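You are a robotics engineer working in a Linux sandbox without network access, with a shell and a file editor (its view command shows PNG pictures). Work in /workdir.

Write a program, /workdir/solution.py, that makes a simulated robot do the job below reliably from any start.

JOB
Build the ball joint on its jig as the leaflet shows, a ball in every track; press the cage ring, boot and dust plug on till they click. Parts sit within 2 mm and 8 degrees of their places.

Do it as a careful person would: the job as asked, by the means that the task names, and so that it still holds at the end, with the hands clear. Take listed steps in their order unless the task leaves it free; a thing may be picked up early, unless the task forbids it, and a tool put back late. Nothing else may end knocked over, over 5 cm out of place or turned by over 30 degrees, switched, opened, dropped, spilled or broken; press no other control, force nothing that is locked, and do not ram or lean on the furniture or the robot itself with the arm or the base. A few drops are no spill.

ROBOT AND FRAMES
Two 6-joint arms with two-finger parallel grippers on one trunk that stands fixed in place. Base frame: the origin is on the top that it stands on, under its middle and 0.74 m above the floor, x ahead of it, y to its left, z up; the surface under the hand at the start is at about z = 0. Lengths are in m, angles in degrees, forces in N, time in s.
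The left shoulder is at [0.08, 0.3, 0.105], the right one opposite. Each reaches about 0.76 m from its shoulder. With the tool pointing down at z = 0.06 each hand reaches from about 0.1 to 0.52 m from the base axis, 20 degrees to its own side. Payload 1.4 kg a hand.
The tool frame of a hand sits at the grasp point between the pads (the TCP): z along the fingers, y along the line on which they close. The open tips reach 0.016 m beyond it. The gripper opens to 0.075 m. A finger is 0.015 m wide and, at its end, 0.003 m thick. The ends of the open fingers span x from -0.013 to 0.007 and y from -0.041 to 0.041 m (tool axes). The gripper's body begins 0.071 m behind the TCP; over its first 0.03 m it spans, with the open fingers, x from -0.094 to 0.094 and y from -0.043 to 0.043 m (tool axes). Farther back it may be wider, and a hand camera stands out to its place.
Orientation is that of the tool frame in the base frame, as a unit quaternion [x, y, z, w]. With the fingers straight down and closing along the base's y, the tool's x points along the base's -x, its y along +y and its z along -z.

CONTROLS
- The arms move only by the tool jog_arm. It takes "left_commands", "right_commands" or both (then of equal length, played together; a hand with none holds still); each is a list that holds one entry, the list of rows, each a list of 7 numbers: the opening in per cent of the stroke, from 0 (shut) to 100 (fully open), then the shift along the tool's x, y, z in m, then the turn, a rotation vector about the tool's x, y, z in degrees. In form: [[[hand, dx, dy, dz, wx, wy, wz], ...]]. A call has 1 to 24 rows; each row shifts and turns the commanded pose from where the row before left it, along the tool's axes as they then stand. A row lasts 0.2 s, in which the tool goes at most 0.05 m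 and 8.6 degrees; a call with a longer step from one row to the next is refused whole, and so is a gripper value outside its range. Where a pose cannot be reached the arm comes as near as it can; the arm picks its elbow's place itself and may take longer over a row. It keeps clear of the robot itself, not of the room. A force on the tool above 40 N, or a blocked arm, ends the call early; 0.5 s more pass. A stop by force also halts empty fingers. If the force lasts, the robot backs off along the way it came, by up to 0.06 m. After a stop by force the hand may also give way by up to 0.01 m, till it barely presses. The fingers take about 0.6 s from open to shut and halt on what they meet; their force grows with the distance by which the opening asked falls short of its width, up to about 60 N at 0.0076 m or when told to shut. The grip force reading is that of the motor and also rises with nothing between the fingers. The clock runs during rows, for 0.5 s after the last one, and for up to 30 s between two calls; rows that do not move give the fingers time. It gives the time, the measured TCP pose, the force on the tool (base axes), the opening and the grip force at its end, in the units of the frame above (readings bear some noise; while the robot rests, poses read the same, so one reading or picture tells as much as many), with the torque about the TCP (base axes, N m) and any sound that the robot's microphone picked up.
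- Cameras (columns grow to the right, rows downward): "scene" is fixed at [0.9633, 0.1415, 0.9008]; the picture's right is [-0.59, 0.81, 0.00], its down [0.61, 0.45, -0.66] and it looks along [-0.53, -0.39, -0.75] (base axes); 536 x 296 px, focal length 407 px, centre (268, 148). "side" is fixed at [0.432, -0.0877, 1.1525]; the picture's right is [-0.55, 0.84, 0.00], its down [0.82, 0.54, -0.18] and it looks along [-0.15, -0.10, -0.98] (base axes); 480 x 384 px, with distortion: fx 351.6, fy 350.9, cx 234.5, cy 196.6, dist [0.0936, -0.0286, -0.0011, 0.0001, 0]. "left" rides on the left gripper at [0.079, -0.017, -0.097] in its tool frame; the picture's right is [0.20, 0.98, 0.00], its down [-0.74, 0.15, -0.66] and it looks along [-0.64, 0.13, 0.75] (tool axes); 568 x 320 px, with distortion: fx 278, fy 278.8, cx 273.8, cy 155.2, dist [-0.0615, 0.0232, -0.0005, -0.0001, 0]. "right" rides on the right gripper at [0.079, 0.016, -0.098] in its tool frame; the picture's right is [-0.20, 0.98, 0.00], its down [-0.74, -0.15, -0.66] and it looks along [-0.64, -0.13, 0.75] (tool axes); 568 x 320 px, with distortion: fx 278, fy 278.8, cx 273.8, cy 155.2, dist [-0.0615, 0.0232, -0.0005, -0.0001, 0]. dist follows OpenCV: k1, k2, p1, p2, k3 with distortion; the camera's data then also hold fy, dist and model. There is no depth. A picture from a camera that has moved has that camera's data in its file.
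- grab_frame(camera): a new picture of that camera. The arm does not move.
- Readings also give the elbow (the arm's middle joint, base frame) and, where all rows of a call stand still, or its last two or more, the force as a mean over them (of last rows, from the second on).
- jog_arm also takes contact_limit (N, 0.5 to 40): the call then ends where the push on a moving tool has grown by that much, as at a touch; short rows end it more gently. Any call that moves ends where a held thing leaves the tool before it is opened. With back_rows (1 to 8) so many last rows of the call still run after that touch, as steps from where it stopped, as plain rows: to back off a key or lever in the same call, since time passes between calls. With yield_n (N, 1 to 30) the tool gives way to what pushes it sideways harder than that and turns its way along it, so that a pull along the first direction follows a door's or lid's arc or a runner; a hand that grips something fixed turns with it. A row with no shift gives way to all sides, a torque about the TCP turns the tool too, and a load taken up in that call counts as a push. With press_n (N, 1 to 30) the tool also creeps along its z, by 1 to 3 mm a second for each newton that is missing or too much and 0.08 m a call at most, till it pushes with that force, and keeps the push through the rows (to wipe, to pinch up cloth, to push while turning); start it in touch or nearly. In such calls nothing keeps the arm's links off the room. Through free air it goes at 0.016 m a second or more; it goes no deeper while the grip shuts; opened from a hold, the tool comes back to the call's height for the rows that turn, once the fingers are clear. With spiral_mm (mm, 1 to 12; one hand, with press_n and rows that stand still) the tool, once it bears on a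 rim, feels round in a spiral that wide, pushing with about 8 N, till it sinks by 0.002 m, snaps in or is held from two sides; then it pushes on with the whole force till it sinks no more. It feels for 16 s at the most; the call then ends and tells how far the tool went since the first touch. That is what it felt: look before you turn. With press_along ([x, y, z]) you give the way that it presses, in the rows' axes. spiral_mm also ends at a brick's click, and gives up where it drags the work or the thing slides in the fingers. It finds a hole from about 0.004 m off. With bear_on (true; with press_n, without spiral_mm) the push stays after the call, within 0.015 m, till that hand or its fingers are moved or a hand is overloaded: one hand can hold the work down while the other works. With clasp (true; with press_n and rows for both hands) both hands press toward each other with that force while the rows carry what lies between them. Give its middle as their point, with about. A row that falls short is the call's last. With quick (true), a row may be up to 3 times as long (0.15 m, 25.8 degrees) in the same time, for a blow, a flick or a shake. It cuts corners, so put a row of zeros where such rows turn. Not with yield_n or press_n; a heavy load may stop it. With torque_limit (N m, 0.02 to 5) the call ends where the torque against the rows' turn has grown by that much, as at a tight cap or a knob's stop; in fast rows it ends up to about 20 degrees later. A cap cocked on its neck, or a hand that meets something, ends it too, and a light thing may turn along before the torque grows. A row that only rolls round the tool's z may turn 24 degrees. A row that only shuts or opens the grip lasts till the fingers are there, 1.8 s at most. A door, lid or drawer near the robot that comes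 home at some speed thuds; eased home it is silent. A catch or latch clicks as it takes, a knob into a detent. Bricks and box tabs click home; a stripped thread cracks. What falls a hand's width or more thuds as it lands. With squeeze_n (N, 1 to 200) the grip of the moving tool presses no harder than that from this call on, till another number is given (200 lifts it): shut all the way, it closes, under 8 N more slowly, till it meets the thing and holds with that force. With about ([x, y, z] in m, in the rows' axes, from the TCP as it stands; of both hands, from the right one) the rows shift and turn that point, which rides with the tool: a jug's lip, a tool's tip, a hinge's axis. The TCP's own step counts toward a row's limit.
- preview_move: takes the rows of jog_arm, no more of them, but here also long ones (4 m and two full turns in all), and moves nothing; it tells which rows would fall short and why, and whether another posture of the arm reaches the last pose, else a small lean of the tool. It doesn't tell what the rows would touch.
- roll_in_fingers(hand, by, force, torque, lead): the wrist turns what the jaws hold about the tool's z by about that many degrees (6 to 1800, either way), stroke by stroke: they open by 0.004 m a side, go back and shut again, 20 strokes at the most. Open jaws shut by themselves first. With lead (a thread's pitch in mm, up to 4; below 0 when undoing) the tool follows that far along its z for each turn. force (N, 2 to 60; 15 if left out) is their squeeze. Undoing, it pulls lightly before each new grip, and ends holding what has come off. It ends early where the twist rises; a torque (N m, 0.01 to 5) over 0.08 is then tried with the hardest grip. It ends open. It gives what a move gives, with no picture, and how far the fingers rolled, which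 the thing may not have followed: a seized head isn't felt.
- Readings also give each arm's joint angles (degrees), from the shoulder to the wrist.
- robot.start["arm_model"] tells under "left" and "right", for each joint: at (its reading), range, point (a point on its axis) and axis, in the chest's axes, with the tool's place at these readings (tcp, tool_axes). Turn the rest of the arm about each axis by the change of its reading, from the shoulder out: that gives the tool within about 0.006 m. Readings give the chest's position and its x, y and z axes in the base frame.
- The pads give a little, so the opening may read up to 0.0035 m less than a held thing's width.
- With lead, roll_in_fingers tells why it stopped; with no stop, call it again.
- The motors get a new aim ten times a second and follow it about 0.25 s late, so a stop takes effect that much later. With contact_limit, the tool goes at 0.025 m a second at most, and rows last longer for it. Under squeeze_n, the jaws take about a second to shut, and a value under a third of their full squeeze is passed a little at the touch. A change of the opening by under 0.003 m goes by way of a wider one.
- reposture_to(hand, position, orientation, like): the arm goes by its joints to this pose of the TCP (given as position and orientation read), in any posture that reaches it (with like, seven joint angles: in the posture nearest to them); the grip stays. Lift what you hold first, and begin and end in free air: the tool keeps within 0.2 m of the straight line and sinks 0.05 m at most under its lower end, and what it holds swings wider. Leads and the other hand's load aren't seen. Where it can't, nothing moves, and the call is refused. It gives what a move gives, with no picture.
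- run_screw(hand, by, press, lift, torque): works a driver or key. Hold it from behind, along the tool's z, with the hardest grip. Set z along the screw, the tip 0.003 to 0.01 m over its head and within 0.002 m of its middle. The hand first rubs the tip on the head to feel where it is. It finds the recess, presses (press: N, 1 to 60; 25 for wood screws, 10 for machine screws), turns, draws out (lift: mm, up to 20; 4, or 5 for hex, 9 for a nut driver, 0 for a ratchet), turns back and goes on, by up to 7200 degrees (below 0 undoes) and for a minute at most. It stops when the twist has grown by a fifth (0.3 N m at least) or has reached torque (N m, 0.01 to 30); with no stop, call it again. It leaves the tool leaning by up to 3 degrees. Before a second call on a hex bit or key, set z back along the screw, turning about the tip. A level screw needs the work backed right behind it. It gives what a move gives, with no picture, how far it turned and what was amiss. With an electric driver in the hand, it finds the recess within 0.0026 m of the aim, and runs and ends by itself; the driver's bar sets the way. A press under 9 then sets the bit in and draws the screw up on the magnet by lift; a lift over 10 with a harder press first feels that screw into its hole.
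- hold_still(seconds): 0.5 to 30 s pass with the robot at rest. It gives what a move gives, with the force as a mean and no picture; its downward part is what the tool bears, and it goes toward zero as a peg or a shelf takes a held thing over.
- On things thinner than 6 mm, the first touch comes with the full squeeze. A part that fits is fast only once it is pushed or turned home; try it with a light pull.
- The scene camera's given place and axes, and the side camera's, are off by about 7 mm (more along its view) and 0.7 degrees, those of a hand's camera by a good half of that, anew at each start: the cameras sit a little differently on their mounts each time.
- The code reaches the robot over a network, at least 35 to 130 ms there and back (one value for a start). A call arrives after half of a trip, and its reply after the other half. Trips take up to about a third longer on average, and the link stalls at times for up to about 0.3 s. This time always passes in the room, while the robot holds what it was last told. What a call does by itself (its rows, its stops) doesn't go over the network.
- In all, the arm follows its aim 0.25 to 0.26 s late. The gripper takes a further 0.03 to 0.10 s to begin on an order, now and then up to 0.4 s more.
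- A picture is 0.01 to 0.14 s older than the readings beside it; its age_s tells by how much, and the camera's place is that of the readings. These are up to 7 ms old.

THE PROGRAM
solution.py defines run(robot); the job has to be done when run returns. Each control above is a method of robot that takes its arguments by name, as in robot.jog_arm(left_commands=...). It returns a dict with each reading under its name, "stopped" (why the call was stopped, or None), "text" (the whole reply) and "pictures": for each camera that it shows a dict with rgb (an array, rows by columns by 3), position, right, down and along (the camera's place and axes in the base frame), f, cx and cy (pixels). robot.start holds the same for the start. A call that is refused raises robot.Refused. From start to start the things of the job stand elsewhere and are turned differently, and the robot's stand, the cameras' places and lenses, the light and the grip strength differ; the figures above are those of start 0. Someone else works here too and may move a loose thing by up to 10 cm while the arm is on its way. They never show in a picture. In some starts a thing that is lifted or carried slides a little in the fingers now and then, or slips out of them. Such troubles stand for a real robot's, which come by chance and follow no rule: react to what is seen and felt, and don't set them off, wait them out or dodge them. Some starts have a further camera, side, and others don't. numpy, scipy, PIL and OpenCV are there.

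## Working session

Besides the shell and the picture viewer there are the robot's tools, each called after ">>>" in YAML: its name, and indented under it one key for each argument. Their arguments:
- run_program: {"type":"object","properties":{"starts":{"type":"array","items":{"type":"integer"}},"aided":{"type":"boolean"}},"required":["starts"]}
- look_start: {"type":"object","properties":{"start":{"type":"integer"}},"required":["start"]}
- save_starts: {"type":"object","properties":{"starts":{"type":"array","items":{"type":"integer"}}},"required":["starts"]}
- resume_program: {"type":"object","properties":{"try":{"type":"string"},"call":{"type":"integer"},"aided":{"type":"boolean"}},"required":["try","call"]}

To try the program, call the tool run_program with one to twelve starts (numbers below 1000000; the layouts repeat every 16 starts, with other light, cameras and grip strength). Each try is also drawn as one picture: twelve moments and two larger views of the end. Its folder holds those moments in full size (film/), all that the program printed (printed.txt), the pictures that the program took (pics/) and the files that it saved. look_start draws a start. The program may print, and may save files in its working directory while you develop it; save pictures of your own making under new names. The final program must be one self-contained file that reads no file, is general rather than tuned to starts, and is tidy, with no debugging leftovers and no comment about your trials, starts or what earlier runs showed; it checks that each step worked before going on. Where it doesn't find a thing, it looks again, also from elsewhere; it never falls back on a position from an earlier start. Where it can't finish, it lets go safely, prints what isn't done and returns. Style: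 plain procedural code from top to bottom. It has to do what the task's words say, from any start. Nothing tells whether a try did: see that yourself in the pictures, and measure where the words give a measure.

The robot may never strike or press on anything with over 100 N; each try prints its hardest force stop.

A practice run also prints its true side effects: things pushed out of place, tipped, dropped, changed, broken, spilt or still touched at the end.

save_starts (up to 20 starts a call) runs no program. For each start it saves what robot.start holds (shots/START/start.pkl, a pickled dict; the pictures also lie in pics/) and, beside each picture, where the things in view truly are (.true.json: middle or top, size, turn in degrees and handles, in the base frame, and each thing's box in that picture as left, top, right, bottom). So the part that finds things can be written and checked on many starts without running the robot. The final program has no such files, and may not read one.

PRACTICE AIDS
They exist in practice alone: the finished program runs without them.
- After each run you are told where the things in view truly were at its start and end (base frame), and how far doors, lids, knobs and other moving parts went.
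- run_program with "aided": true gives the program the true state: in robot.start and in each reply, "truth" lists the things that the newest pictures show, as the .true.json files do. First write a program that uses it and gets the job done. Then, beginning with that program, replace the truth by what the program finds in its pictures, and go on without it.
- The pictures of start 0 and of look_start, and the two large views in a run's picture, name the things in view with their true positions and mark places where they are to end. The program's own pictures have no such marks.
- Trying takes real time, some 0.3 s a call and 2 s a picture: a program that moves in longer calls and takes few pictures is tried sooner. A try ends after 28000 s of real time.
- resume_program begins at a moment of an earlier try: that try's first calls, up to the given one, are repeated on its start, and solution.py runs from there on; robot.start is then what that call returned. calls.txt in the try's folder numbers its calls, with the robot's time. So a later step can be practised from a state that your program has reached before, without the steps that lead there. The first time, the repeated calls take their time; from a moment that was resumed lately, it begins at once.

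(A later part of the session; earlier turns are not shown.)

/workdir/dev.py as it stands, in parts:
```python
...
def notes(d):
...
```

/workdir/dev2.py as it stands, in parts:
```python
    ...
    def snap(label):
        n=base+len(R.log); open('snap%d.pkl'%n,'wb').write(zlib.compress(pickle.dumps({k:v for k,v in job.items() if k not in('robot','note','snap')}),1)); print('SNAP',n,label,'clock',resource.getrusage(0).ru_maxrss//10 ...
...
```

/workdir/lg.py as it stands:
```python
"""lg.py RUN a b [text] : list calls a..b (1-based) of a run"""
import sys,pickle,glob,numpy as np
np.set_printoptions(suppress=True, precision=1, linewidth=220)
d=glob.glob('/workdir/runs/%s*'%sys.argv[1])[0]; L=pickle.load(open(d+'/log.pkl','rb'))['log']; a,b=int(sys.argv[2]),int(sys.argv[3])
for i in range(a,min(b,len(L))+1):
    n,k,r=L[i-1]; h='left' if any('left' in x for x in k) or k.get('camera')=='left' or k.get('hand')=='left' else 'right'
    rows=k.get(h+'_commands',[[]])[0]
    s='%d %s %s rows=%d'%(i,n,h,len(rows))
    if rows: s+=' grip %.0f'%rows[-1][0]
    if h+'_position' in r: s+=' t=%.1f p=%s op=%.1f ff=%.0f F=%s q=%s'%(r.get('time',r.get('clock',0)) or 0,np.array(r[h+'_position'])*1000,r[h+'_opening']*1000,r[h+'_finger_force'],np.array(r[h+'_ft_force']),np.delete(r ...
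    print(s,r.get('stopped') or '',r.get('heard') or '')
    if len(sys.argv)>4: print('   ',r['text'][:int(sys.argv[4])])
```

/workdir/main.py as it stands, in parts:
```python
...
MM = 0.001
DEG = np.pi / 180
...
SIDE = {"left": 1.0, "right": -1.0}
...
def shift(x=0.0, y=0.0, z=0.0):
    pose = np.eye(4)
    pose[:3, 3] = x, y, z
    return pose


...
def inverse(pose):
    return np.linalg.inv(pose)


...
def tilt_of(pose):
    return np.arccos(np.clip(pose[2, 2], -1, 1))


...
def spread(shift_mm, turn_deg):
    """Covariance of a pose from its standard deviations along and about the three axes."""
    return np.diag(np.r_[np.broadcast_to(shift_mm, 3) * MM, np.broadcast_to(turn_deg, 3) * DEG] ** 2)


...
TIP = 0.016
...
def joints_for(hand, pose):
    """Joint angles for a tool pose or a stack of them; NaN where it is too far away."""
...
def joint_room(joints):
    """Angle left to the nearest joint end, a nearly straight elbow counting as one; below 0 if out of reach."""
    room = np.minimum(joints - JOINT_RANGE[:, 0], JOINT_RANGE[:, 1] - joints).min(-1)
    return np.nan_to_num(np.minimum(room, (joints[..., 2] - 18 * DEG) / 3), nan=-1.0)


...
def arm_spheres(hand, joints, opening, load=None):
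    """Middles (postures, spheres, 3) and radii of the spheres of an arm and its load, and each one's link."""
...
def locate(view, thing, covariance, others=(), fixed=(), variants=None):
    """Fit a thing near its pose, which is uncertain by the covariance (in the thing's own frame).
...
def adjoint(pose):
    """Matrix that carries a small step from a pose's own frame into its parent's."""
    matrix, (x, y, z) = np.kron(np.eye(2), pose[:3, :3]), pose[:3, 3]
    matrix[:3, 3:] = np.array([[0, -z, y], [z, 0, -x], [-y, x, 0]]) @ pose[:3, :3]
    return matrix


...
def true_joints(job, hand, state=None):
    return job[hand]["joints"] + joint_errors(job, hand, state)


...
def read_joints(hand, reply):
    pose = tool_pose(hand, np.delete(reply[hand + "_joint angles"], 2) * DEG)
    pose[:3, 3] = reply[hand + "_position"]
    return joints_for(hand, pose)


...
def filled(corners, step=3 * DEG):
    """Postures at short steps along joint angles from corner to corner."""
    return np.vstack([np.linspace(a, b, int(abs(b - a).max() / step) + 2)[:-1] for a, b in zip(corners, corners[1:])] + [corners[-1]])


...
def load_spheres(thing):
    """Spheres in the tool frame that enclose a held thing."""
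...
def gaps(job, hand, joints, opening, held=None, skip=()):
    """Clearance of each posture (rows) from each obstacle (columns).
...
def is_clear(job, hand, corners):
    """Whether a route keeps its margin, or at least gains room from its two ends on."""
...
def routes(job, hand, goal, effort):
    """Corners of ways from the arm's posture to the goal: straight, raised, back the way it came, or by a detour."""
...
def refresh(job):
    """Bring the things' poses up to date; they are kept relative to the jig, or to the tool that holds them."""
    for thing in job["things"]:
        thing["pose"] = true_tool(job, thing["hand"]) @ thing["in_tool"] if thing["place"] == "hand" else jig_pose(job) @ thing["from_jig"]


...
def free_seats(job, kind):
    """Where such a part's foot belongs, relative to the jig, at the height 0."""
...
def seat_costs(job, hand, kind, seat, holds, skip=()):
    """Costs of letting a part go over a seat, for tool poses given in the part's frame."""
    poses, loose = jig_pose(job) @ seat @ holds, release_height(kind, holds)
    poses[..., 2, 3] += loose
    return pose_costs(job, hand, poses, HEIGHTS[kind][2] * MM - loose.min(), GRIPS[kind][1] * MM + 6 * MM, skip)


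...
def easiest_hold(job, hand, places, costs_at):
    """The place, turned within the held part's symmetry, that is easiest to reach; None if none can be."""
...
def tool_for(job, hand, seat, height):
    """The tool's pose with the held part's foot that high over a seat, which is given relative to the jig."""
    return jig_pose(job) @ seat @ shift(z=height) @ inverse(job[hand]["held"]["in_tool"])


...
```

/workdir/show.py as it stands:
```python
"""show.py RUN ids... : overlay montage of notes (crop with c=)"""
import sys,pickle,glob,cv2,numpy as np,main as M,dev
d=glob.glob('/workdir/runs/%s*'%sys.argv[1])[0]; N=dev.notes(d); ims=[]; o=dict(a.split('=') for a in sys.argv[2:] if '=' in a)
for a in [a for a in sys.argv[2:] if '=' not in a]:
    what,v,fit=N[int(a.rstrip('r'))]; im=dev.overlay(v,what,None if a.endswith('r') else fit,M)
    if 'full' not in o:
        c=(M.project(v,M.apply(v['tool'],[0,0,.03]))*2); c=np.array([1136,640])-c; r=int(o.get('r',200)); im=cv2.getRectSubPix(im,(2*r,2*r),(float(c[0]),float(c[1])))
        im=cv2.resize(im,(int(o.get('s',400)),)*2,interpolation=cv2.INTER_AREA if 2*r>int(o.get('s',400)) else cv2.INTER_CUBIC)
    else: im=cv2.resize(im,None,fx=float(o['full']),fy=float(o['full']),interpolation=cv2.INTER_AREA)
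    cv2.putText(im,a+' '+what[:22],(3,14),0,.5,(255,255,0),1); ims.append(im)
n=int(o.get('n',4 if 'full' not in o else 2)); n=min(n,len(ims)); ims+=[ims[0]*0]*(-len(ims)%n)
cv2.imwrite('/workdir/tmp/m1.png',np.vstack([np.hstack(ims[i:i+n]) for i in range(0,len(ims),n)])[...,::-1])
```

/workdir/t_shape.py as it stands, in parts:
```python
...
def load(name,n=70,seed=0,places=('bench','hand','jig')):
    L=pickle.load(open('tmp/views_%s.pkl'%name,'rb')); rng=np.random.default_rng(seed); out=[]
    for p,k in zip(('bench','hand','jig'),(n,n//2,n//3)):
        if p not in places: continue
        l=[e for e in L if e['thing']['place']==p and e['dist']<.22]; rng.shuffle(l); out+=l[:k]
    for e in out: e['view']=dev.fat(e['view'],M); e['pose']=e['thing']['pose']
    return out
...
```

```bash
cd /workdir; grep -n "def park" -A32 src/p09*.py; grep -n "def take_turn" -A32 src/p09*.py; python3 lg.py 037_start180 431 484 0 | grep -v "^ *$" | cut -c1-170 | grep -v preview | tail -32
```

```text
342:def park(job, hand, shunned=()):
343-    """Draw an arm in and up, away from the jig, from the other arm and from the shunned places."""
344-    arm = job[hand]
345-    wake(job, hand)
346-    places = tool_pose(hand, arm["bank"])[:, :3, 3]
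347-    away = sum(np.minimum(np.linalg.norm(places - place, axis=1), 0.32) for place in (jig_pose(job)[:3, 3], *shunned))
348-    away += 0.5 * np.minimum(places[:, 1] * SIDE[hand], 0.45)
349-    merits = 1 + away + np.minimum(places[:, 2], 0.15) - np.maximum(np.linalg.norm(places - shoulder(hand), axis=1), 0.22)
350-    arm["parked"] = go_to_best(job, hand, arm["bank"], merits - 0.02 * abs(arm["bank"] - true_joints(job, hand)).max(1))
351-
352-
353-def take_turn(job, hand, postures=None):
354-    """Make way for an arm: the other one is parked if it has been used or is near these postures."""
355-    other = OTHER[hand]
356-    if postures is not None and gaps(job, hand, postures, STROKE)[:, OTHER_ARM].min() < 0.03:
357-        park(job, other, tool_pose(hand, postures)[:, :3, 3])
358-    elif "calibrated" in job[other] and not job[other]["parked"]:
359-        park(job, other)
360-    job[hand]["parked"] = False
361-    make_ready(job, hand)
362-
363-
364-def search_once(job, hands):
365-    """Look at the bench from where most is to be learnt."""
366-    choices = []
367-    job["searches"] += 1
368-    for hand in hands:
369-        wake(job, hand)
370-        bank = job[hand]["bank"]
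371-        merits = np.concatenate([insight(job, hand, batch) @ job["doubt"] for batch in np.array_split(bank, 10)])
372-        merits *= job[hand]["novelty"] / (1 + 0.08 * abs(bank - true_joints(job, hand)).max(1))
373-        merits *= np.linalg.norm((tool_pose(hand, bank) - jig_pose(job))[:, :2, 3], axis=1) < WORKPLACE - 0.05
374-        choices.append((merits.max() * (0.6 if job[hand]["parked"] or "calibrated" not in job[hand] else 1), hand, merits))
353:def take_turn(job, hand, postures=None):
354-    """Make way for an arm: the other one is parked if it has been used or is near these postures."""
355-    other = OTHER[hand]
356-    if postures is not None and gaps(job, hand, postures, STROKE)[:, OTHER_ARM].min() < 0.03:
357-        park(job, other, tool_pose(hand, postures)[:, :3, 3])
358-    elif "calibrated" in job[other] and not job[other]["parked"]:
359-        park(job, other)
360-    job[hand]["parked"] = False
361-    make_ready(job, hand)
362-
363-
364-def search_once(job, hands):
365-    """Look at the bench from where most is to be learnt."""
366-    choices = []
367-    job["searches"] += 1
368-    for hand in hands:
369-        wake(job, hand)
370-        bank = job[hand]["bank"]
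371-        merits = np.concatenate([insight(job, hand, batch) @ job["doubt"] for batch in np.array_split(bank, 10)])
372-        merits *= job[hand]["novelty"] / (1 + 0.08 * abs(bank - true_joints(job, hand)).max(1))
373-        merits *= np.linalg.norm((tool_pose(hand, bank) - jig_pose(job))[:, :2, 3], axis=1) < WORKPLACE - 0.05
374-        choices.append((merits.max() * (0.6 if job[hand]["parked"] or "calibrated" not in job[hand] else 1), hand, merits))
375-    for _, hand, merits in sorted(choices, key=lambda choice: -choice[0]):
376-        take_turn(job, hand)
377-        set_grip(job, hand, NEARLY_SHUT)
378-        if go_to_best(job, hand, job[hand]["bank"], merits):
379-            observe(job, look(job, hand))
380-            return
381-    raise Trouble("no arm can get to a place to look from")
382-
383-
384-def suspect(job, place, reach):
385-    """Parts may lie unseen round a place."""
445 jog_arm right rows=1 grip 4 t=486.7 p=[ 343.5 -407.8  102.8] op=3.1 ff=0 F=[-2.9  2.  -1.3] q=[ -23.8    7.8  100.2   75.    70.2 -101.2]  
447 jog_arm right rows=14 grip 4 t=490.5 p=[ 239.9 -167.   103. ] op=3.1 ff=0 F=[3.3 1.7 1.7] q=[ 38.7   1.6 108.5  72.4  91.7  -4.8]  
448 grab_frame right rows=0  
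449 jog_arm right rows=1 grip 4 t=492.3 p=[ 239.7 -167.1  103. ] op=3.1 ff=0 F=[2.7 2.  2. ] q=[ 38.7   1.6 108.5  72.5  91.6  -4.8]  
451 jog_arm right rows=3 grip 4 t=493.6 p=[ 237.4 -168.4  151.9] op=3.1 ff=0 F=[-0.2 -1.  -3.4] q=[38.7  1.1 98.  83.7 91.6 -4.8]  
452 jog_arm right rows=15 grip 4 t=497.2 p=[ 77.7  39.2 154.2] op=3.1 ff=0 F=[ 1.1 -5.1 -3.9] q=[ 94.3  20.   74.5  84.6  92.5 -53.7]  
453 jog_arm right rows=3 grip 4 t=498.4 p=[ 80.1  58.5 105.2] op=3.1 ff=0 F=[-1.  -0.4  3.7] q=[ 93.4  23.3  81.1  74.2  92.  -54.2]  
454 grab_frame right rows=0  
455 jog_arm right rows=1 grip 4 t=500.3 p=[ 80.2  58.3 105.2] op=3.1 ff=0 F=[-0.7  0.6  2.6] q=[ 93.4  23.3  81.1  74.2  92.  -54.2]  
457 jog_arm right rows=8 grip 4 t=502.6 p=[ 153.9 -204.1   97.4] op=3.1 ff=0 F=[-1.7  5.1  1.8] q=[ 83.6 -22.  134.4  77.4 107.3 -51.3]  
458 grab_frame right rows=0  
459 jog_arm right rows=1 grip 4 t=504.4 p=[ 153.8 -204.3   97.3] op=3.1 ff=0 F=[-1.6  2.3  1.8] q=[ 83.6 -22.  134.4  77.4 107.3 -51.3]  
461 jog_arm right rows=17 grip 4 t=508.5 p=[ 166.9 -183.7  172.8] op=3.1 ff=0 F=[-0.7 -1.8 -4.9] q=[ 48.7 -28.7 114.1  80.1  99.7  34.2]  
462 jog_arm right rows=4 grip 4 t=509.9 p=[ 168.7 -181.    94.5] op=3.1 ff=0 F=[2.2 2.9 3.2] q=[ 48.9 -30.9 133.2  63.3  99.6  33.9]  
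463 grab_frame right rows=0  
464 jog_arm right rows=1 grip 4 t=511.7 p=[ 168.6 -181.1   94.4] op=3.1 ff=0 F=[0.8 2.4 1.5] q=[ 48.8 -30.9 133.2  63.3  99.6  33.9]  
466 jog_arm right rows=18 grip 4 t=516.0 p=[ 222.6 -331.8  116.8] op=3.1 ff=0 F=[ 1.3  1.2 -4.1] q=[-20.8 -25.5 125.4  79.6  95.5  94.1]  
467 grab_frame right rows=0  
468 jog_arm right rows=1 grip 4 t=517.8 p=[ 223.  -332.2  116.8] op=3.1 ff=0 F=[-0.4  1.1 -3.1] q=[-20.8 -25.5 125.3  79.5  95.5  94.3]  
470 jog_arm right rows=19 grip 4 t=522.3 p=[-15.8  97.4  91.3] op=3.1 ff=0 F=[-0.4  0.9  2.1] q=[97.2 27.4 77.2 72.2 96.3 85.7]  
471 grab_frame right rows=0  
473 jog_arm left rows=1 grip 4 t=524.2 p=[200.9 409.8 151.7] op=4.1 ff=0 F=[-3.3 -2.9 -5.7] q=[-37.  -21.9 115.1  75.1  85.2 -22.9]  
474 jog_arm right rows=1 grip 38 t=525.2 p=[-16.3  97.3  90.9] op=29.2 ff=0 F=[ 1.6 -2.6  0.5] q=[97.3 27.5 77.2 72.3 96.4 85.7]  
476 jog_arm right rows=4 grip 38 t=526.6 p=[-27.1 105.6  74.7] op=29.2 ff=0 F=[ 1.9 -8.7 -1.6] q=[98.7 32.6 73.1 70.8 95.8 69.9]  
477 grab_frame right rows=0  
478 jog_arm right rows=3 grip 38 t=528.1 p=[-21.9 108.8  58.3] op=29.2 ff=0 F=[-1.8  4.8  1.2] q=[98.2 32.5 77.  66.1 96.2 69.6]  
479 grab_frame right rows=0  
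480 jog_arm right rows=4 grip 38 t=529.8 p=[-21.3 108.4  37.4] op=29.2 ff=0 F=[ 0.1 -6.5  0.3] q=[98.1 33.3 80.5 62.1 96.4 70.1]  
481 grab_frame right rows=0  
482 jog_arm right rows=2 grip 38 t=531.2 p=[-25.6 108.7  37.8] op=29.2 ff=0 F=[0.1 9.6 0.7] q=[98.8 33.2 80.6 61.8 96.6 70.5]  
483 jog_arm right rows=1 grip 38 t=532.1 p=[-22.9 109.1  37.8] op=29.2 ff=0 F=[-2.4  9.2 -0.4] q=[98.4 33.2 80.6 61.8 96.5 70.6]  
484 jog_arm right rows=2 grip 38 t=533.1 p=[-22.3 102.9  37.5] op=29.2 ff=0 F=[-0.7  4.3 -1.3] q=[98.3 33.  81.  62.8 96.3 69.8]  
```

```bash
cd /workdir; cat > t_noway.py <<'EOF'
import pickle, numpy as np, dev, main as M
from main import *
run='037_start180'
job=dev.snap(run,540); L=pickle.load(open('runs/%s/log.pkl'%run,'rb'))['log']
N=dev.notes(run)
what,v,fit=N[163]
plug=[t for t in v['things'] if t['kind']=='dust plug'][0]
job['things']=[dict(t) for t in v['things']]
plug=[t for t in job['things'] if t['kind']=='dust plug'][0]
r=L[487][2]
for h in SIDE:
    job[h]['joints']=read_joints(h,r); job[h]['opening']=r[h+'_opening']
job['right']['held']=plug
print(job['right']['barred']/DEG)
job['right']['barred']=job['right']['barred'][:1]
refresh(job)
hand='right'; kind='dust plug'
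seat = easiest_hold(job, hand, free_seats(job, kind), lambda seat, holds_: seat_costs(job, hand, kind, seat, holds_))
goal=joints_for(hand, tool_for(job, hand, seat, .12))
start=true_joints(job,hand)
print(start/DEG, goal/DEG)
print('start',gaps(job,hand,start[None],job[hand]['opening'],plug)/MM)
print('goal',gaps(job,hand,goal[None],job[hand]['opening'],plug)/MM)
n=0
for i,c in enumerate(routes(job,hand,goal,150)):
    path=filled(c); room=gaps(job,hand,path,job[hand]['opening'],plug)
    ok=is_clear(job,hand,c); n+=ok
    if i<12: print(i,ok,'%.1f'%(joint_room(path).min()/DEG),room.min(0)/MM, room.argmin(0),len(path))
print(n)
EOF
python3 t_noway.py
```

```text
[[515.66 515.66 515.66 515.66 515.66 515.66]
 [ 52.53   0.41  97.94  77.58  89.55  -7.31]
 [ 49.65   0.16  98.19  77.83  91.45  19.74]
 [ 55.25  -0.5   98.83  78.25  87.74 -34.54]
 [ 98.91  37.43  64.01  75.19  87.66 -35.8 ]
 [ 47.19  -1.21  99.53  78.96  93.06  47.26]
 [ 57.24  -2.37 100.64  79.78  86.4  -62.57]]
[97.91 31.41 72.64 74.64 94.7  67.7 ] [51.16 -0.42 98.55 76.9  90.53  6.04]
start [[  35.24   14.09    5.19  237.94  394.     66.09   14.64  195.71   25.38 3781.76  233.38  244.69  260.04  279.16  292.88  234.58  283.88  135.44  136.11  244.28  254.92  179.78  254.38  238.68  250.3   266.55  609.07
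   380.8 ]]
goal [[ 172.97   79.02  297.91  204.79  346.    131.02  197.21   89.3   123.86 3921.25   70.52   76.81   76.81   76.81   76.81   10.22   76.81  445.11  440.35   63.02   76.81  442.87   60.02   73.02   75.52  426.06  408.26
   302.56]]
0 False 11.1 [  35.24   14.09    4.68  172.37  322.     66.09  -20.01   89.3    20.28 3781.76   68.44   71.27   75.65   76.48   76.81    7.84   76.81  135.44  136.11   58.86   72.52  179.78   57.45   67.15   71.35  266.55  408.26
  302.56] [ 0  0  1 11 12  0  4 21  2  0 19 17 19 20 21 19 21  0  0 18 18  0 19 17 18  0 21 21] 22
1 False 11.1 [  35.24   14.09    4.68  172.37  322.     66.09  -20.01   89.3    20.28 3781.76   68.44   71.27   75.65   76.48   76.81    7.84   76.81  135.44  136.11   58.86   72.52  179.78   57.45   67.15   71.35  266.55  408.26
  302.56] [ 0  0  2 12 13  0  5 22  3  0 20 18 20 21 22 20 22  0  0 19 19  1 20 18 19  1 22 22] 24
2 False 11.1 [  35.24   14.09    4.68  172.37  322.     66.09  -20.01   89.3    20.28 3781.76   68.44   71.27   75.65   76.48   76.81    7.84   76.81  135.44  136.11   58.86   72.52  179.78   57.45   67.15   71.35  266.55  408.26
  302.56] [ 0  0  2 12 13  0  5 22  3  0 20 18 20 21 22 20 22  0  0 19 19  1 20 18 19  1 22 22] 24
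3 False 11.1 [  35.24   14.09    4.28  173.77  322.     66.09  -18.96   89.3    22.66 3781.76   68.83   72.05   76.03   76.68   76.81    8.23   76.81  135.44  136.11   59.46   73.12  179.78   57.85   67.95   71.95  266.55  408.26
  302.56] [ 0  0  2 12 13  0  5 22  3  0 20 18 20 21 22 20 22  0  0 19 19  0 20 18 19  0 22 22] 24
4 False 7.7 [  35.24   14.09   -3.06  180.64  322.     66.09  -17.53   89.3    25.38 3781.76   70.47   75.35   76.81   76.81   76.81   10.15   76.81  135.44  136.11   62.39   75.72  179.78   59.8    71.84   74.87  266.55  408.26
  302.56] [ 0  0  2 13 14  0  6 23  0  0 22 20 23 23 23 21 23  0  0 20 21  0 21 19 20  0 23 23] 25
5 False 2.7 [  35.24   14.09   -7.58  186.94  322.     66.09  -15.41   89.3    25.38 3781.76   70.52   76.81   76.81   76.81   76.81   10.22   76.81  135.44  136.11   63.02   76.81  179.78   60.02   73.02   75.52  266.55  408.26
  302.56] [ 0  0  4 17 16  0  8 25  0  0 25 25 25 25 25 25 25  0  0 25 25  0 25 25 25  0 25 25] 27
6 False 2.9 [  35.24   14.09    5.19  198.56  334.     66.09  -41.62   89.3    25.38 3781.76   70.52   76.81   76.81   76.81   76.81   10.22   76.81  135.44  136.11   63.02   76.81  179.78   60.02   73.02   75.52  266.55  408.26
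  302.56] [ 0  0  0 20 19  0  6 25  0  0 25 25 25 25 25 25 25  0  0 25 25  0 25 25 25  0 25 25] 27
7 False 2.3 [  35.24   14.09    5.19  204.79  346.     66.09  -35.96   88.73   21.09 3781.76   70.52   76.81   76.81   76.81   76.81   10.22   76.81  135.44  136.11   63.02   76.81  179.78   60.02   73.02   75.52  266.55  408.26
  302.56] [ 0  0  0 31 25  0  5 29  1  0 31 31 31 31 31 31 31  0  0 31 31  0 31 31 31  0 31 31] 32
8 False 11.1 [  35.24   14.09    5.11  177.97  330.     66.09  -21.08   89.3    21.11 3781.76   69.28   72.6    76.59   76.81   76.81    8.97   76.81  135.44  136.11   59.94   73.66  179.78   58.13   68.6    72.39  266.55  361.29
  292.25] [ 0  0  1 10 11  0  4 55  2  0 19 17 20 55 55 19 55  0  0 18 18  0 19 17 18  0 38 21] 56
9 False 11.1 [  35.24    8.46   -7.49  140.66  306.     60.46  -21.08   89.3    21.11 3781.76   68.13   70.46   75.78   76.1    76.81    7.57   76.81  135.44  136.11   58.29   71.34  179.78   57.12   66.29   70.56  266.55  361.29
  292.25] [ 0 55 55 46 46 55  4 75  2  0 73 71 73 74 75 73 75  0  0 72 71  0 73 71 71  0 38 21] 76
10 False 11.1 [  35.24    0.1    -7.49  140.66  306.     52.1   -21.08   89.3    21.11 3780.52   67.2    68.67   74.8    75.56   76.81    6.69   76.81  135.44  136.11   56.79   69.75  172.23   56.11   64.28   68.86  266.55  361.29
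  292.25] [ 0 56 55 46 46 56  4 76  2 56 74 72 74 74 76 74 76  0  0 72 72 56 73 71 72  0 38 21] 77
11 False 11.1 [  35.24   -1.99  -12.22  140.66  306.     50.01  -21.08   89.3    21.11 3780.52   67.69   69.75   75.45   75.89   76.81    7.25   76.81  135.44  136.11   57.49   70.55  172.23   56.61   65.2    69.78  266.55  361.29
  292.25] [ 0 58 58 46 46 58  4 78  2 56 76 74 76 77 78 76 78  0  0 75 74 56 76 74 74  0 38 21] 79
0
```

```bash
cd /workdir; cat >> t_noway.py <<'EOF'
rng=np.random.default_rng(0)
for noise in (0,5,10):
    n=0; first=None
    for i in range(200):
        via=start+rng.uniform(0,1,6)*(goal-start)+rng.normal(0,noise*DEG,6)
        ok=is_clear(job,hand,[start,via,goal]); n+=ok
        if ok and first is None: first=i; print(via/DEG)
    print(noise,n,first)
for f in (.2,.4,.6,1):
    via=start.copy(); via[0]+=f*(goal-start)[0]
    path=filled([start,via,goal]); room=gaps(job,hand,path,job[hand]['opening'],plug)
    print(f,is_clear(job,hand,[start,via,goal]),room.min(0)[:10]/MM)
EOF
python3 t_noway.py | tail -12
```

```text
10 False 11.1 [  35.24    0.1    -7.49  140.66  306.     52.1   -21.08   89.3    21.11 3780.52   67.2    68.67   74.8    75.56   76.81    6.69   76.81  135.44  136.11   56.79   69.75  172.23   56.11   64.28   68.86  266.55  361.29
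  292.25] [ 0 56 55 46 46 56  4 76  2 56 74 72 74 74 76 74 76  0  0 72 72 56 73 71 72  0 38 21] 77
11 False 11.1 [  35.24   -1.99  -12.22  140.66  306.     50.01  -21.08   89.3    21.11 3780.52   67.69   69.75   75.45   75.89   76.81    7.25   76.81  135.44  136.11   57.49   70.55  172.23   56.61   65.2    69.78  266.55  361.29
  292.25] [ 0 58 58 46 46 58  4 78  2 56 76 74 76 77 78 76 78  0  0 75 74 56 76 74 74  0 38 21] 79
0
0 0 None
5 0 None
10 0 None
0.2 False [  35.24   14.09   -1.48  155.91  310.     66.09   12.08   89.3    25.38 3781.76]
0.4 False [  35.24   14.09   -0.95  128.81  286.     66.09   14.64   89.3    25.38 3781.76]
0.6 False [  35.24   14.09   -0.95   90.74  250.     66.09   14.64   89.3    25.38 3781.76]
1 False [  35.24   14.09   -1.07   62.54  210.     66.09   14.64   89.3    25.38 3781.76]
```

```bash
cd /workdir; grep -n "def arm_spheres" -B22 -A30 src/p02*.py; cat >> t_noway.py <<'EOF'
via=start.copy(); via[0]+=.3*(goal-start)[0]
path=filled([start,via],DEG)
m,r,l=arm_spheres(hand,path,job[hand]['opening'],load_spheres(plug)); om,orr,ol=arm_spheres('left',true_joints(job,'left'),job['left']['opening'])
d=np.linalg.norm(m[:,:,None]-om[0],axis=3)-r[:,None]-orr
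i,a,b=np.unravel_index(d.argmin(),d.shape); print(d.min(),m[i,a],r[a],l[a],om[0,b],orr[b],ol[b], true_joints(job,'left')/DEG)
EOF
python3 t_noway.py | tail -1
```

```text
51-
52-def beads(start, end, count):
53-    """Spheres (x, y, z, radius in mm) in a row."""
54-    return np.linspace(start, end, count) * MM
55-
56-
57-def link_spheres(hand, opening):
58-    """Spheres that enclose upper arm, forearm, wrist and tool, each in its own frame."""
59-    tool = [beads((-44, 0, -170, 38), (-44, 0, -110, 38), 3), beads((20, 0, -135, 14), (60, 0, -112, 14), 3),
60-            beads((86, -17 * SIDE[hand], -106, 20), (86, -17 * SIDE[hand], -106, 20), 1)]
61-    for side in (-1, 1):
62-        y = side * opening / MM / 2
63-        tool += [beads((-78, side * 28, -86, 20), (-10, side * 28, -86, 20), 3),
64-                 beads((3, y + side * 1.3, 13, 3), (2, y + side * 3.7, -10, 4), 4),
65-                 beads((-4.5, y + side * 1.3, 13, 3), (-22, y + side * 3.7, -10, 4), 4),
66-                 beads((-1, y + side * 7, -24, 8), (-6, y + side * 13, -54, 14), 3),
67-                 beads((-30, y + side * 7, -24, 8), (-78, y + side * 10, -70, 16), 4)]
68-    return [beads((0, 0, 60, 40), (0, 0, 264, 42), 6),
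69-            np.vstack([beads((10, 0, 25, 42), (50, 0, 60, 42), 2), beads((95, 0, 60, 36), (245, 0, 60, 40), 5)]),
70-            beads((45, 0, 45, 34), (65, 0, 0, 38), 2), np.vstack(tool)]
71-
72-
73:def arm_spheres(hand, joints, opening, load=None):
74-    """Middles (postures, spheres, 3) and radii of the spheres of an arm and its load, and each one's link."""
75-    local = link_spheres(hand, opening)
76-    if load is not None:
77-        local[3] = np.vstack([local[3], load])
78-    poses = link_poses(hand, np.atleast_2d(joints))
79-    middles = [(pose[:, :3, :3] @ part[:, :3].T + pose[:, :3, 3:]).transpose(0, 2, 1) for pose, part in zip(poses, local)]
80-    return np.concatenate(middles, 1), np.vstack(local)[:, 3], np.repeat(range(4), [len(part) for part in local])
81-
82-
0.018413995498027393 [0.03 0.18 0.26] 0.038 2 [0.02 0.27 0.27] 0.0412 0 [-36.94 -21.88 115.04  74.96  85.11 -22.81]
```

```bash
cd /workdir; python3 show.py 037_start194 71 73 86 87 r=130 s=450 n=4 2>&1 | tail -3; grep -n "def locate" -A62 src/p04*.py
```

```text
187:def locate(view, thing, covariance, others=(), fixed=(), variants=None):
188-    """Fit a thing near its pose, which is uncertain by the covariance (in the thing's own frame).
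189-
190-    The search also starts from each variant, a pose relative to the thing's. Gives the best fit with its
191-    score, or None if too little of the thing is in sight.
192-    """
193-    guess, form = thing["pose"], SHAPES[thing["kind"]]
194-    middle = np.array([[0, 0, form["height"] / 2]])
195-    grain = view["grain"] * ~view["fingers"][..., None] if thing.get("place") != "hand" else view["grain"]
196-
197-    def edges_at(pose):
198-        carried = [dict(member, pose=pose @ inverse(guess) @ member["pose"]) for member in fixed]
199-        return seen_edges(view, dict(thing, pose=pose), others, carried)
200-
201-    starts = []
202-    for variant in [np.eye(4)] if variants is None else variants:
203-        pose = guess @ variant
204-        edges = edges_at(pose)
205-        if len(edges) < 12:
206-            continue
207-        slopes = pixel_slopes(view, guess, middle)[0]
208-        scatter = slopes @ covariance @ slopes.T + 0.5 * np.eye(2)
209-        reach = int(np.clip(3 * np.sqrt(np.linalg.eigvalsh(scatter)[1]), 2, 110))
210-        shifts = np.dstack(np.meshgrid(*[np.arange(-reach, reach + 1.0)] * 2))
211-        surprise = (shifts @ np.linalg.inv(scatter) * shifts).sum(2)
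212-        merit = agreement_map(view, pose, edges, reach, grain) - 0.006 * surprise
213-        moved = shifts.reshape(-1, 2)[merit.argmax()]
214-        target, gain = project(view, apply(guess, middle))[0] + moved, covariance @ slopes.T @ np.linalg.inv(scatter)
215-        step = gain @ moved
216-        for _ in range(3):
217-            step = step + gain @ (target - project(view, apply(guess @ step_to_pose(step), middle))[0])
218-        starts.append((merit.max(), guess @ step_to_pose(step) @ variant, guess @ variant))
219-    best = None
220-    for _, pose, origin in sorted(starts, key=lambda start: -start[0])[:3]:
221-        for reaches in ((4, 3, 3), (2.5, 2, 1.5, 1.5)):
222-            edges = edges_at(pose)
223-            if len(edges) < 12:
224-                break
225-            to_origin = adjoint(inverse(origin) @ guess)
226-            pose, information, pull = refine(view, pose, edges, origin, to_origin @ covariance @ to_origin.T, reaches)
227-        else:
228-            fit = {"pose": pose, "information": information, "pull": pull, "edges": edges, "points": len(edges),
229-                   "score": agreement(view, pose, edges)}
230-            if best is None or fit["score"] > best["score"]:
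231-                best = fit
232-    return best
233-
234-
235-def adjoint(pose):
236-    """Matrix that carries a small step from a pose's own frame into its parent's."""
237-    matrix, (x, y, z) = np.kron(np.eye(2), pose[:3, :3]), pose[:3, 3]
238-    matrix[:3, 3:] = np.array([[0, -z, y], [z, 0, -x], [-y, x, 0]]) @ pose[:3, :3]
239-    return matrix
240-
241-
242-def headings(kind, step=6 * DEG):
243-    """Variants that try every heading in which a shape looks different."""
244-    period = SHAPES[kind]["period"]
245-    return list(turn("z", np.arange(-period / 2, period / 2 - 1e-6, step))) if period else None
246-
247-
```

View /workdir/tmp/m1.png

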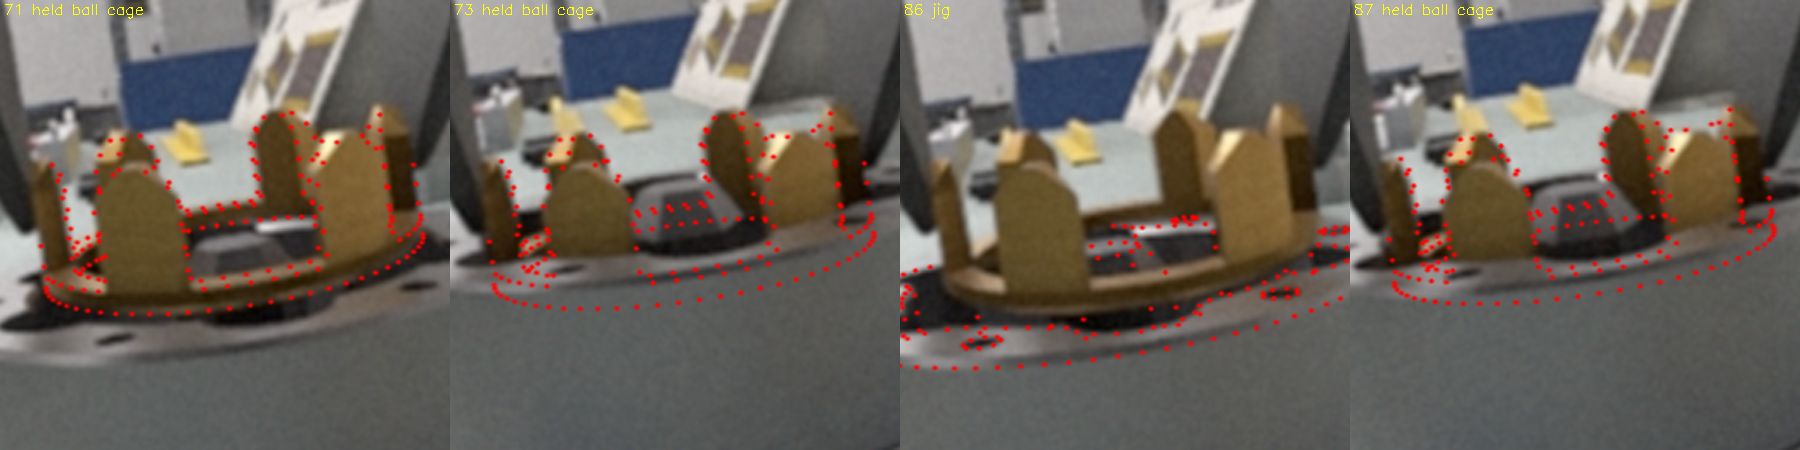

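```bash
cd /workdir; grep -n "def in_sight" -A28 src/p04*.py; grep -n "def seen_edges" -A28 src/p04*.py; cat > t_held.py <<'EOF'
import sys, glob, pickle, numpy as np, dev, main as M
from main import *
from multiprocessing import Pool
def one(d):
    out=[]
    for i,(what,v,fit) in enumerate(dev.notes(d)):
        if not what.startswith('held ') or what=='held ball' or fit is None: continue
        th=[t for t in v['things'] if t['place']=='hand']
        if not th: continue
        thing=th[0]
        rel=inverse(v['jig'])@thing['pose']
        if np.linalg.norm(rel[:2,3])>.02: continue
        w=dev.fat(v,M)
        to_thing = adjoint(inverse(thing["in_tool"]) @ shift(z=TIP / 2))
        doubt = to_thing @ spread((1.5, 0.3, 1.5), (0.4, 1.5, 1.5)) @ to_thing.T
        a=locate(w,thing,doubt); b=locate(w,thing,doubt,[t for t in v['things'] if t['place']=='jig'])
        if a is None or b is None: out.append((d,i,thing['kind'],rel[2,3]/MM,0,-1,0,0,0,0)); continue
        dd=inverse(a['pose'])@b['pose']
        out.append((d,i,thing['kind'],rel[2,3]/MM,a['score'],b['score'],a['points'],b['points'],np.linalg.norm(dd[:3,3])/MM,tilt_of(dd)/DEG))
    return out
if __name__=='__main__':
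    R=sum(Pool(4).map(one,sorted(glob.glob('runs/037_start*'))),[])
    for k in sorted(set(r[2] for r in R)):
        A=np.array([r[3:] for r in R if r[2]==k]); print(k,len(A),'min',A.min(0),'med',np.median(A,0),'max',A.max(0))
    for r in R:
        if r[5]<r[4]-.05 or r[8]>.7 or r[4]<.45: print(r[:3],np.array(r[3:]))
EOF
time python3 t_held.py
```

```text
95:def in_sight(view, points, things):
96-    """Which points lie in the picture and are hidden neither by the gripper nor by the things."""
97-    eye = view["camera"][:3, 3]
98-    seen = in_picture(view, project(view, points))
99-    if "tool" in view:
100-        to_tool = inverse(view["tool"])
101-        seen[seen] = ~behind_fingers(apply(to_tool, points[seen]), apply(to_tool, eye), view["opening"])
102-    for thing in things:
103-        seen[seen] = ~behind_thing(points[seen], eye, thing)
104-    return seen
105-
106-
107-def seen_edges(view, thing, others=(), fixed=()):
108-    """Visible edges of a thing and of those fixed to it, in the thing's frame."""
109-    eye, to_thing, found = view["camera"][:3, 3], inverse(thing["pose"]), []
110-    for member in [thing, *fixed]:
111-        edges = outline(member["kind"], apply(inverse(member["pose"]), eye))
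112-        edges = edges[in_sight(view, apply(member["pose"], edges[:, :3]), [thing, *fixed, *others])]
113-        relative = to_thing @ member["pose"]
114-        found.append(np.c_[apply(relative, edges[:, :3]), edges[:, 3:] @ relative[:3, :3].T])
115-    return np.vstack(found)
116-
117-
118-def edge_pixels(view, pose, edges):
119-    """Pixels of edge points and the edges' normals there."""
120-    pixels = project(view, apply(pose, edges[:, :3]))
121-    along = project(view, apply(pose, edges[:, :3] + 1e-4 * edges[:, 3:])) - pixels
122-    return pixels, along[:, ::-1] * [-1, 1] / (np.linalg.norm(along, axis=1, keepdims=True) + 1e-12)
123-
107:def seen_edges(view, thing, others=(), fixed=()):
108-    """Visible edges of a thing and of those fixed to it, in the thing's frame."""
109-    eye, to_thing, found = view["camera"][:3, 3], inverse(thing["pose"]), []
110-    for member in [thing, *fixed]:
111-        edges = outline(member["kind"], apply(inverse(member["pose"]), eye))
112-        edges = edges[in_sight(view, apply(member["pose"], edges[:, :3]), [thing, *fixed, *others])]
113-        relative = to_thing @ member["pose"]
114-        found.append(np.c_[apply(relative, edges[:, :3]), edges[:, 3:] @ relative[:3, :3].T])
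115-    return np.vstack(found)
116-
117-
118-def edge_pixels(view, pose, edges):
119-    """Pixels of edge points and the edges' normals there."""
120-    pixels = project(view, apply(pose, edges[:, :3]))
121-    along = project(view, apply(pose, edges[:, :3] + 1e-4 * edges[:, 3:])) - pixels
122-    return pixels, along[:, ::-1] * [-1, 1] / (np.linalg.norm(along, axis=1, keepdims=True) + 1e-12)
123-
124-
125-def doubled(normals):
126-    return np.c_[normals[:, 0] ** 2 - normals[:, 1] ** 2, 2 * normals[:, 0] * normals[:, 1]].astype(np.float32)
127-
128-
129-def agreement(view, pose, edges):
130-    """How well the picture's edges follow the given ones: 1 at best, about 0 by chance."""
131-    pixels, normals = edge_pixels(view, pose, edges)
132-    return float((sample(view["grain"], pixels) * doubled(normals)).sum() / (len(edges) + 4))
133-
134-
135-def agreement_map(view, pose, edges, reach, grain=None):
ball cage 74 min [ 36.37   0.29   0.4  180.   113.     0.     0.  ] med [ 48.34   0.7    0.7  230.5  227.     0.     0.  ] max [ 65.79   0.77   0.77 240.   240.     0.88   1.5 ]
boot 73 min [ 43.4    0.72   0.72 291.   291.     0.     0.  ] med [ 52.16   0.77   0.77 323.   323.     0.     0.  ] max [ 72.4    0.85   0.85 345.   345.     0.     0.  ]
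cage ring 45 min [ 43.75   0.72   0.74 174.   160.     0.     0.  ] med [ 48.46   0.77   0.79 176.   169.     0.01   0.02] max [ 71.52   0.82   0.83 179.   179.     0.09   0.08]
dust plug 49 min [104.73   0.55   0.55  49.    49.     0.     0.  ] med [111.68   0.67   0.67  52.    52.     0.     0.  ] max [123.43   0.72   0.72  55.    55.     0.     0.  ]
inner race 40 min [ 25.6    0.39   0.5  139.   111.     0.     0.  ] med [ 52.3    0.56   0.59 146.5  144.     0.     0.  ] max [ 61.97   0.64   0.66 152.   152.     0.81   0.46]
outer race 46 min [ 19.54   0.67   0.68 280.   264.     0.     0.  ] med [ 27.5    0.74   0.74 319.   313.     0.     0.  ] max [ 61.86   0.79   0.81 333.   333.     0.06   0.05]
('runs/037_start178', 74, 'inner race') [ 26.35   0.54   0.62 145.   119.     0.81   0.46]
('runs/037_start188', 45, 'inner race') [ 25.83   0.43   0.52 145.   121.     0.1    0.05]
('runs/037_start194', 73, 'ball cage') [ 40.6    0.29   0.4  180.   127.     0.1    0.16]
('runs/037_start194', 74, 'ball cage') [ 40.6    0.29   0.4  180.   127.     0.1    0.16]
('runs/037_start194', 87, 'ball cage') [ 39.78   0.3    0.44 184.   113.     0.88   1.5 ]
('runs/037_start194', 88, 'ball cage') [ 39.78   0.3    0.44 184.   113.     0.88   1.5 ]
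('runs/037_start207', 56, 'inner race') [ 26.49   0.39   0.5  152.   111.     0.11   0.21]
('runs/037_start223', 56, 'inner race') [ 26.24   0.42   0.52 151.   115.     0.78   0.28]
real	0m11.433s
user	0m18.823s
sys	0m2.016s
```

```bash
cd /workdir; sed -n 1,38p runs/037_start194/out.txt | cut -c1-330; echo; grep -n "trying" -B12 runs/037_start178/out.txt | cut -c1-200 | head -60; grep -n "def over_plate" -A8 src/*.py
```

```text
7 #0 recognise 1.00 0.85 482 [280.78 274.3    0.19] y-1.3 t2.1 
7 #1 jig 0.85 482 [280.79 274.29   0.19] y-1.3 t2.0 
10 #2 jig 0.87 565 [289.96 269.71  -0.46] y-0.6 t0.2 
13 #3 jig 0.81 517 [288.41 266.89  -0.62] y0.2 t0.6 
16 #4 jig 0.79 554 [289.61 269.59  -2.6 ] y0.6 t0.6 
19 #5 jig 0.85 527 [289.76 266.92   0.17] y0.0 t0.6 
24 #6 jig 0.86 512 [289.57 268.78  -0.45] y-0.1 t0.5 
24 #7 observe cage168,212:0.19 b352,340:0.25 b299,127:0.25 b245,296:0.16 
24 #8 observe cage168,212:0.19 b352,340:0.25 b299,127:0.25 b245,300:0.30 race188,527:0.07 ring376,134:0.24 plug145,398:0.13 b241,241:0.08 b349,316:0.04 b165,471:0.00 
24 #9 observe cage168,212:0.19 b350,341:0.49 b298,122:0.50 b246,298:0.50 race188,527:0.07 ring376,134:0.24 plug145,398:0.13 b165,471:0.00 race418,567:0.18 boot400,27:0.20 b314,70:0.06 
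24 #10 observe cage168,212:0.19 b342,338:0.50 b294,122:0.50 b246,298:0.50 race188,527:0.07 ring376,134:0.24 plug145,398:0.13 b165,471:0.00 race418,567:0.18 boot400,27:0.20 b314,70:0.06 b175,82:0.25 
24 #11 observe b346,340:0.50 b294,122:0.50 b246,297:0.50 race188,527:0.07 ring376,134:0.24 plug145,398:0.13 b165,471:0.00 race418,567:0.18 boot400,27:0.20 b314,70:0.06 b176,85:0.50 cage168,212:0.25 
28 #12 observe b346,340:0.50 b294,122:0.50 b246,297:0.50 ring376,134:0.24 b165,471:0.00 race418,567:0.18 boot400,27:0.20 b314,70:0.06 b176,85:0.50 cage168,212:0.25 race183,531:0.25 plug140,404:0.27 b212,718:0.06 b323,348:0.03 b259,728:0.01 
33 #13 observe b346,337:0.50 b294,122:0.50 b246,297:0.50 ring376,134:0.24 b165,471:0.00 race418,567:0.18 boot400,27:0.20 b314,70:0.06 b176,85:0.50 cage168,212:0.25 race183,531:0.25 plug140,404:0.27 b212,718:0.06 b259,728:0.01 b240,245:0.08 
37 #14 observe b346,337:0.50 b293,119:0.50 b246,297:0.50 ring376,134:0.24 b165,471:0.00 race418,567:0.18 b177,82:0.50 cage168,212:0.25 race183,531:0.25 plug140,404:0.27 b212,718:0.06 b259,728:0.01 boot401,24:0.22 b438,-106:0.25 b329,326:0.24 b428,-138:0.05 
41 #15 jig 0.79 201 [290.42 270.1   -0.83] y-0.0 t0.4 
41 #16 ball 3.6 1.06 0 [245.75 298.13  10.12] y0.0 t0.0 TRUE c [238. 299.  18.] d [ 7.75 -0.87 -0.38] yaw 1.0 tilt 0
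41     ball at [245.73 298.13  10.  ] 
43 #17 jig 0.81 204 [289.78 268.05  -0.77] y-0.1 t0.7 
43 #18 ball 3.6 1.10 0 [247.15 297.61   9.68] y0.0 t0.0 TRUE c [238. 299.  18.] d [ 9.15 -1.39 -0.82] yaw 1.0 tilt 0
43     ball at [246.72 297.77   9.98] 
46 #19 jig 0.83 196 [291.13 268.57  -0.2 ] y-0.2 t0.4 
46 #20 ball 5.9 1.18 0 [247.51 297.67   9.76] y0.0 t0.0 TRUE c [238. 299.  18.] d [ 9.51 -1.33 -0.74] yaw 1.0 tilt 0
46     ball at [247.21 297.7    9.99] 
47     pad margin 4.4 
48     shut on ball 14.0 tips -0.1 
50 #21 held ball 0.00 0 [246.51 295.44  23.22] y0.2 t0.6 TRUE c [237. 298.  31.] d [ 9.58 -2.6  -0.28] yaw 1.0 tilt 0
62 #22 jig 0.87 65 [291.06 268.89   0.86] y0.1 t0.1 
62 #23 ball 3.1 1.24 0 [348.16 333.9    8.57] y0.0 t0.0 TRUE c [344. 342.   8.] d [ 4.16 -8.1   8.07] yaw 23.0 tilt 0
62     ball at [347.61 333.16  10.  ] 
64 #24 jig 0.89 80 [291.28 267.89  -0.43] y-0.1 t0.1 
64 #25 ball 1.7 1.25 0 [347.79 332.12   9.5 ] y0.0 t0.0 TRUE c [344. 342.   8.] d [ 3.79 -9.88  9.  ] yaw 23.0 tilt 0
64     ball at [347.6  332.28   9.99] 
68 #26 jig 0.87 103 [291.77 267.85  -0.51] y-0.1 t0.1 
68 #27 ball 0.6 1.27 0 [346.92 331.25   8.92] y0.0 t0.0 TRUE c [344. 342.   8.] d [  2.92 -10.75   8.42] yaw 23.0 tilt 0
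68     ball at [346.95 331.33   9.97] 
70     pad margin 5.9 
71     shut on ball 0.0 tips -0.1 

26-55 #20 jig 0.85 227 [291.6  268.49  -1.29] y0.1 t0.3 
27-55 #21 ball 0.8 1.08 0 [335.31 335.16  16.81] y0.0 t0.0 TRUE c [344. 342.   8.] d [-8.69 -6.84 16.31] yaw 23.0 tilt 0
28-55     ball at [341.33 336.34  10.  ] 
29-59 #22 jig 0.85 86 [292.68 269.09  -0.88] y0.1 t0.0 
30-59 #23 ball -1.3 0.87 0 [341.94 332.32   7.35] y0.0 t0.0 TRUE c [344. 342.   8.] d [-2.06 -9.68  6.85] yaw 23.0 tilt 0
31-59     ball at [338.98 330.29  10.  ] 
32-61 #24 jig 0.78 114 [292.34 268.86  -0.06] y-0.0 t0.3 
33-61 #25 ball -1.8 0.90 0 [338.33 330.44   9.17] y0.0 t0.0 TRUE c [344. 342.   8.] d [ -5.67 -11.56   8.67] yaw 23.0 tilt 0
34-61     ball at [337.9  329.92   9.99] 
35-65 #26 jig 0.82 149 [291.52 268.75   0.16] y0.0 t0.3 
36-65 #27 ball -3.0 0.72 0 [337.22 329.69   8.07] y0.0 t0.0 TRUE c [344. 342.   8.] d [ -6.78 -12.31   7.57] yaw 23.0 tilt 0
37-65 #28 observe cage169,212:0.22 b351,341:0.50 b314,418:0.50 race419,567:0.10 ring378,133:0.24 race188,530:0.22 plug144,402:0.21 boot402,22:0.18 b442,-109:0.25 b291,115:0.25 b177,78:0.25 b430,-140:0
38:trying again: the ball is not where it was seen
--
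104-171 #77 mounted inner race 0.67 171 [292.39 269.03  24.97] y0.0 t0.8 TRUE c [283. 270.  42.] d [ 9.62 -1.   -0.03] yaw 0.0 tilt 0
105-SNAP 171 ball clock 221
106-175 #78 ball 2.3 1.01 0 [350.29 340.07  -1.11] y0.0 t0.0 TRUE c [344. 342.   8.] d [ 6.29 -1.93 -1.61] yaw 23.0 tilt 0
107-175     ball at [347.63 333.53  10.  ] 
108-177 #79 jig 0.74 287 [291.53 269.28  -0.68] y-0.1 t0.3 
109-177 #80 ball 1.5 1.19 0 [349.74 331.67   9.3 ] y0.0 t0.0 TRUE c [344. 342.   8.] d [  5.74 -10.33   8.8 ] yaw 23.0 tilt 0
110-177     ball at [348.93 331.99   9.99] 
111-184 #81 jig 0.75 283 [291.19 269.35  -0.64] y0.1 t0.0 
112-184 #82 ball 0.9 1.24 0 [349.01 331.03   9.2 ] y0.0 t0.0 TRUE c [344. 342.   8.] d [  5.01 -10.97   8.7 ] yaw 23.0 tilt 0
113-184     ball at [348.85 331.13   9.98] 
114-186     pad margin 6.5 
115-187     shut on ball 0.0 tips 0.1 
116:trying again: the fingers missed the ball
--
299-522 #183 held boot 0.77 344 [294.68 268.    49.1 ] y29.9 t1.1 TRUE c [285. 269.  84.] d [ 9.01 -0.97 -0.15] yaw -1.0 tilt 1
300-522 #184 jig 0.84 168 [291.24 268.82  -0.43] y-0.1 t0.1 
301-522  down [ 2.54 -2.39 49.47] -0.0 tilt 1.2 of 43.5  
302-525 #185 held boot 0.78 344 [294.84 267.96  49.46] y29.7 t0.8 TRUE c [286. 269.  84.] d [ 8.41 -0.76  0.2 ] yaw -1.0 tilt 1
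303-525 #186 jig 0.84 168 [291.57 268.97   0.05] y-0.1 t0.1 
304-525  down [ 2.36 -2.47 49.41] -0.2 tilt 0.8 of 43.5  
305-528 #187 held boot 0.77 344 [295.4  268.93  49.48] y29.7 t0.8 TRUE c [285. 270.  84.] d [ 9.93 -1.07  0.23] yaw -1.0 tilt 1
306-528 #188 jig 0.84 164 [292.47 269.31   0.18] y-0.1 t0.2 
307-528  down [ 2.57 -1.78 49.29] -0.2 tilt 0.6 of 43.5  
308-532 #189 held boot 0.78 344 [292.88 268.04  47.39] y-29.7 t0.3 TRUE c [284. 270.  82.] d [ 8.76 -1.84  0.13] yaw 0.0 tilt 1
309-532 #190 jig 0.84 144 [291.2  268.17   0.04] y-0.0 t0.1 
310-532  down [ 1.27 -1.03 47.37] 0.3 tilt 0.3 of 43.5  
311:trying again: the boot did not click
src/p09_survey.py:132:def over_plate(job, points):
src/p09_survey.py-133-    return (abs(apply(inverse(jig_pose(job)), points)[..., :2]) < [0.064, 0.07]).all(-1)
src/p09_survey.py-134-
src/p09_survey.py-135-
src/p09_survey.py-136-def spot_balls(job, view):
src/p09_survey.py-137-    """Places and log odds of what looks like a ball and is no other known thing."""
src/p09_survey.py-138-    height, width = view["rgb"].shape[:2]
src/p09_survey.py-139-    pixels, eye = np.dstack(np.meshgrid(np.arange(width), np.arange(height))), view["camera"][:3, 3]
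src/p09_survey.py-140-    low, high = on_level(view, pixels, BALL), on_level(view, pixels, BALL + PLATE)
```

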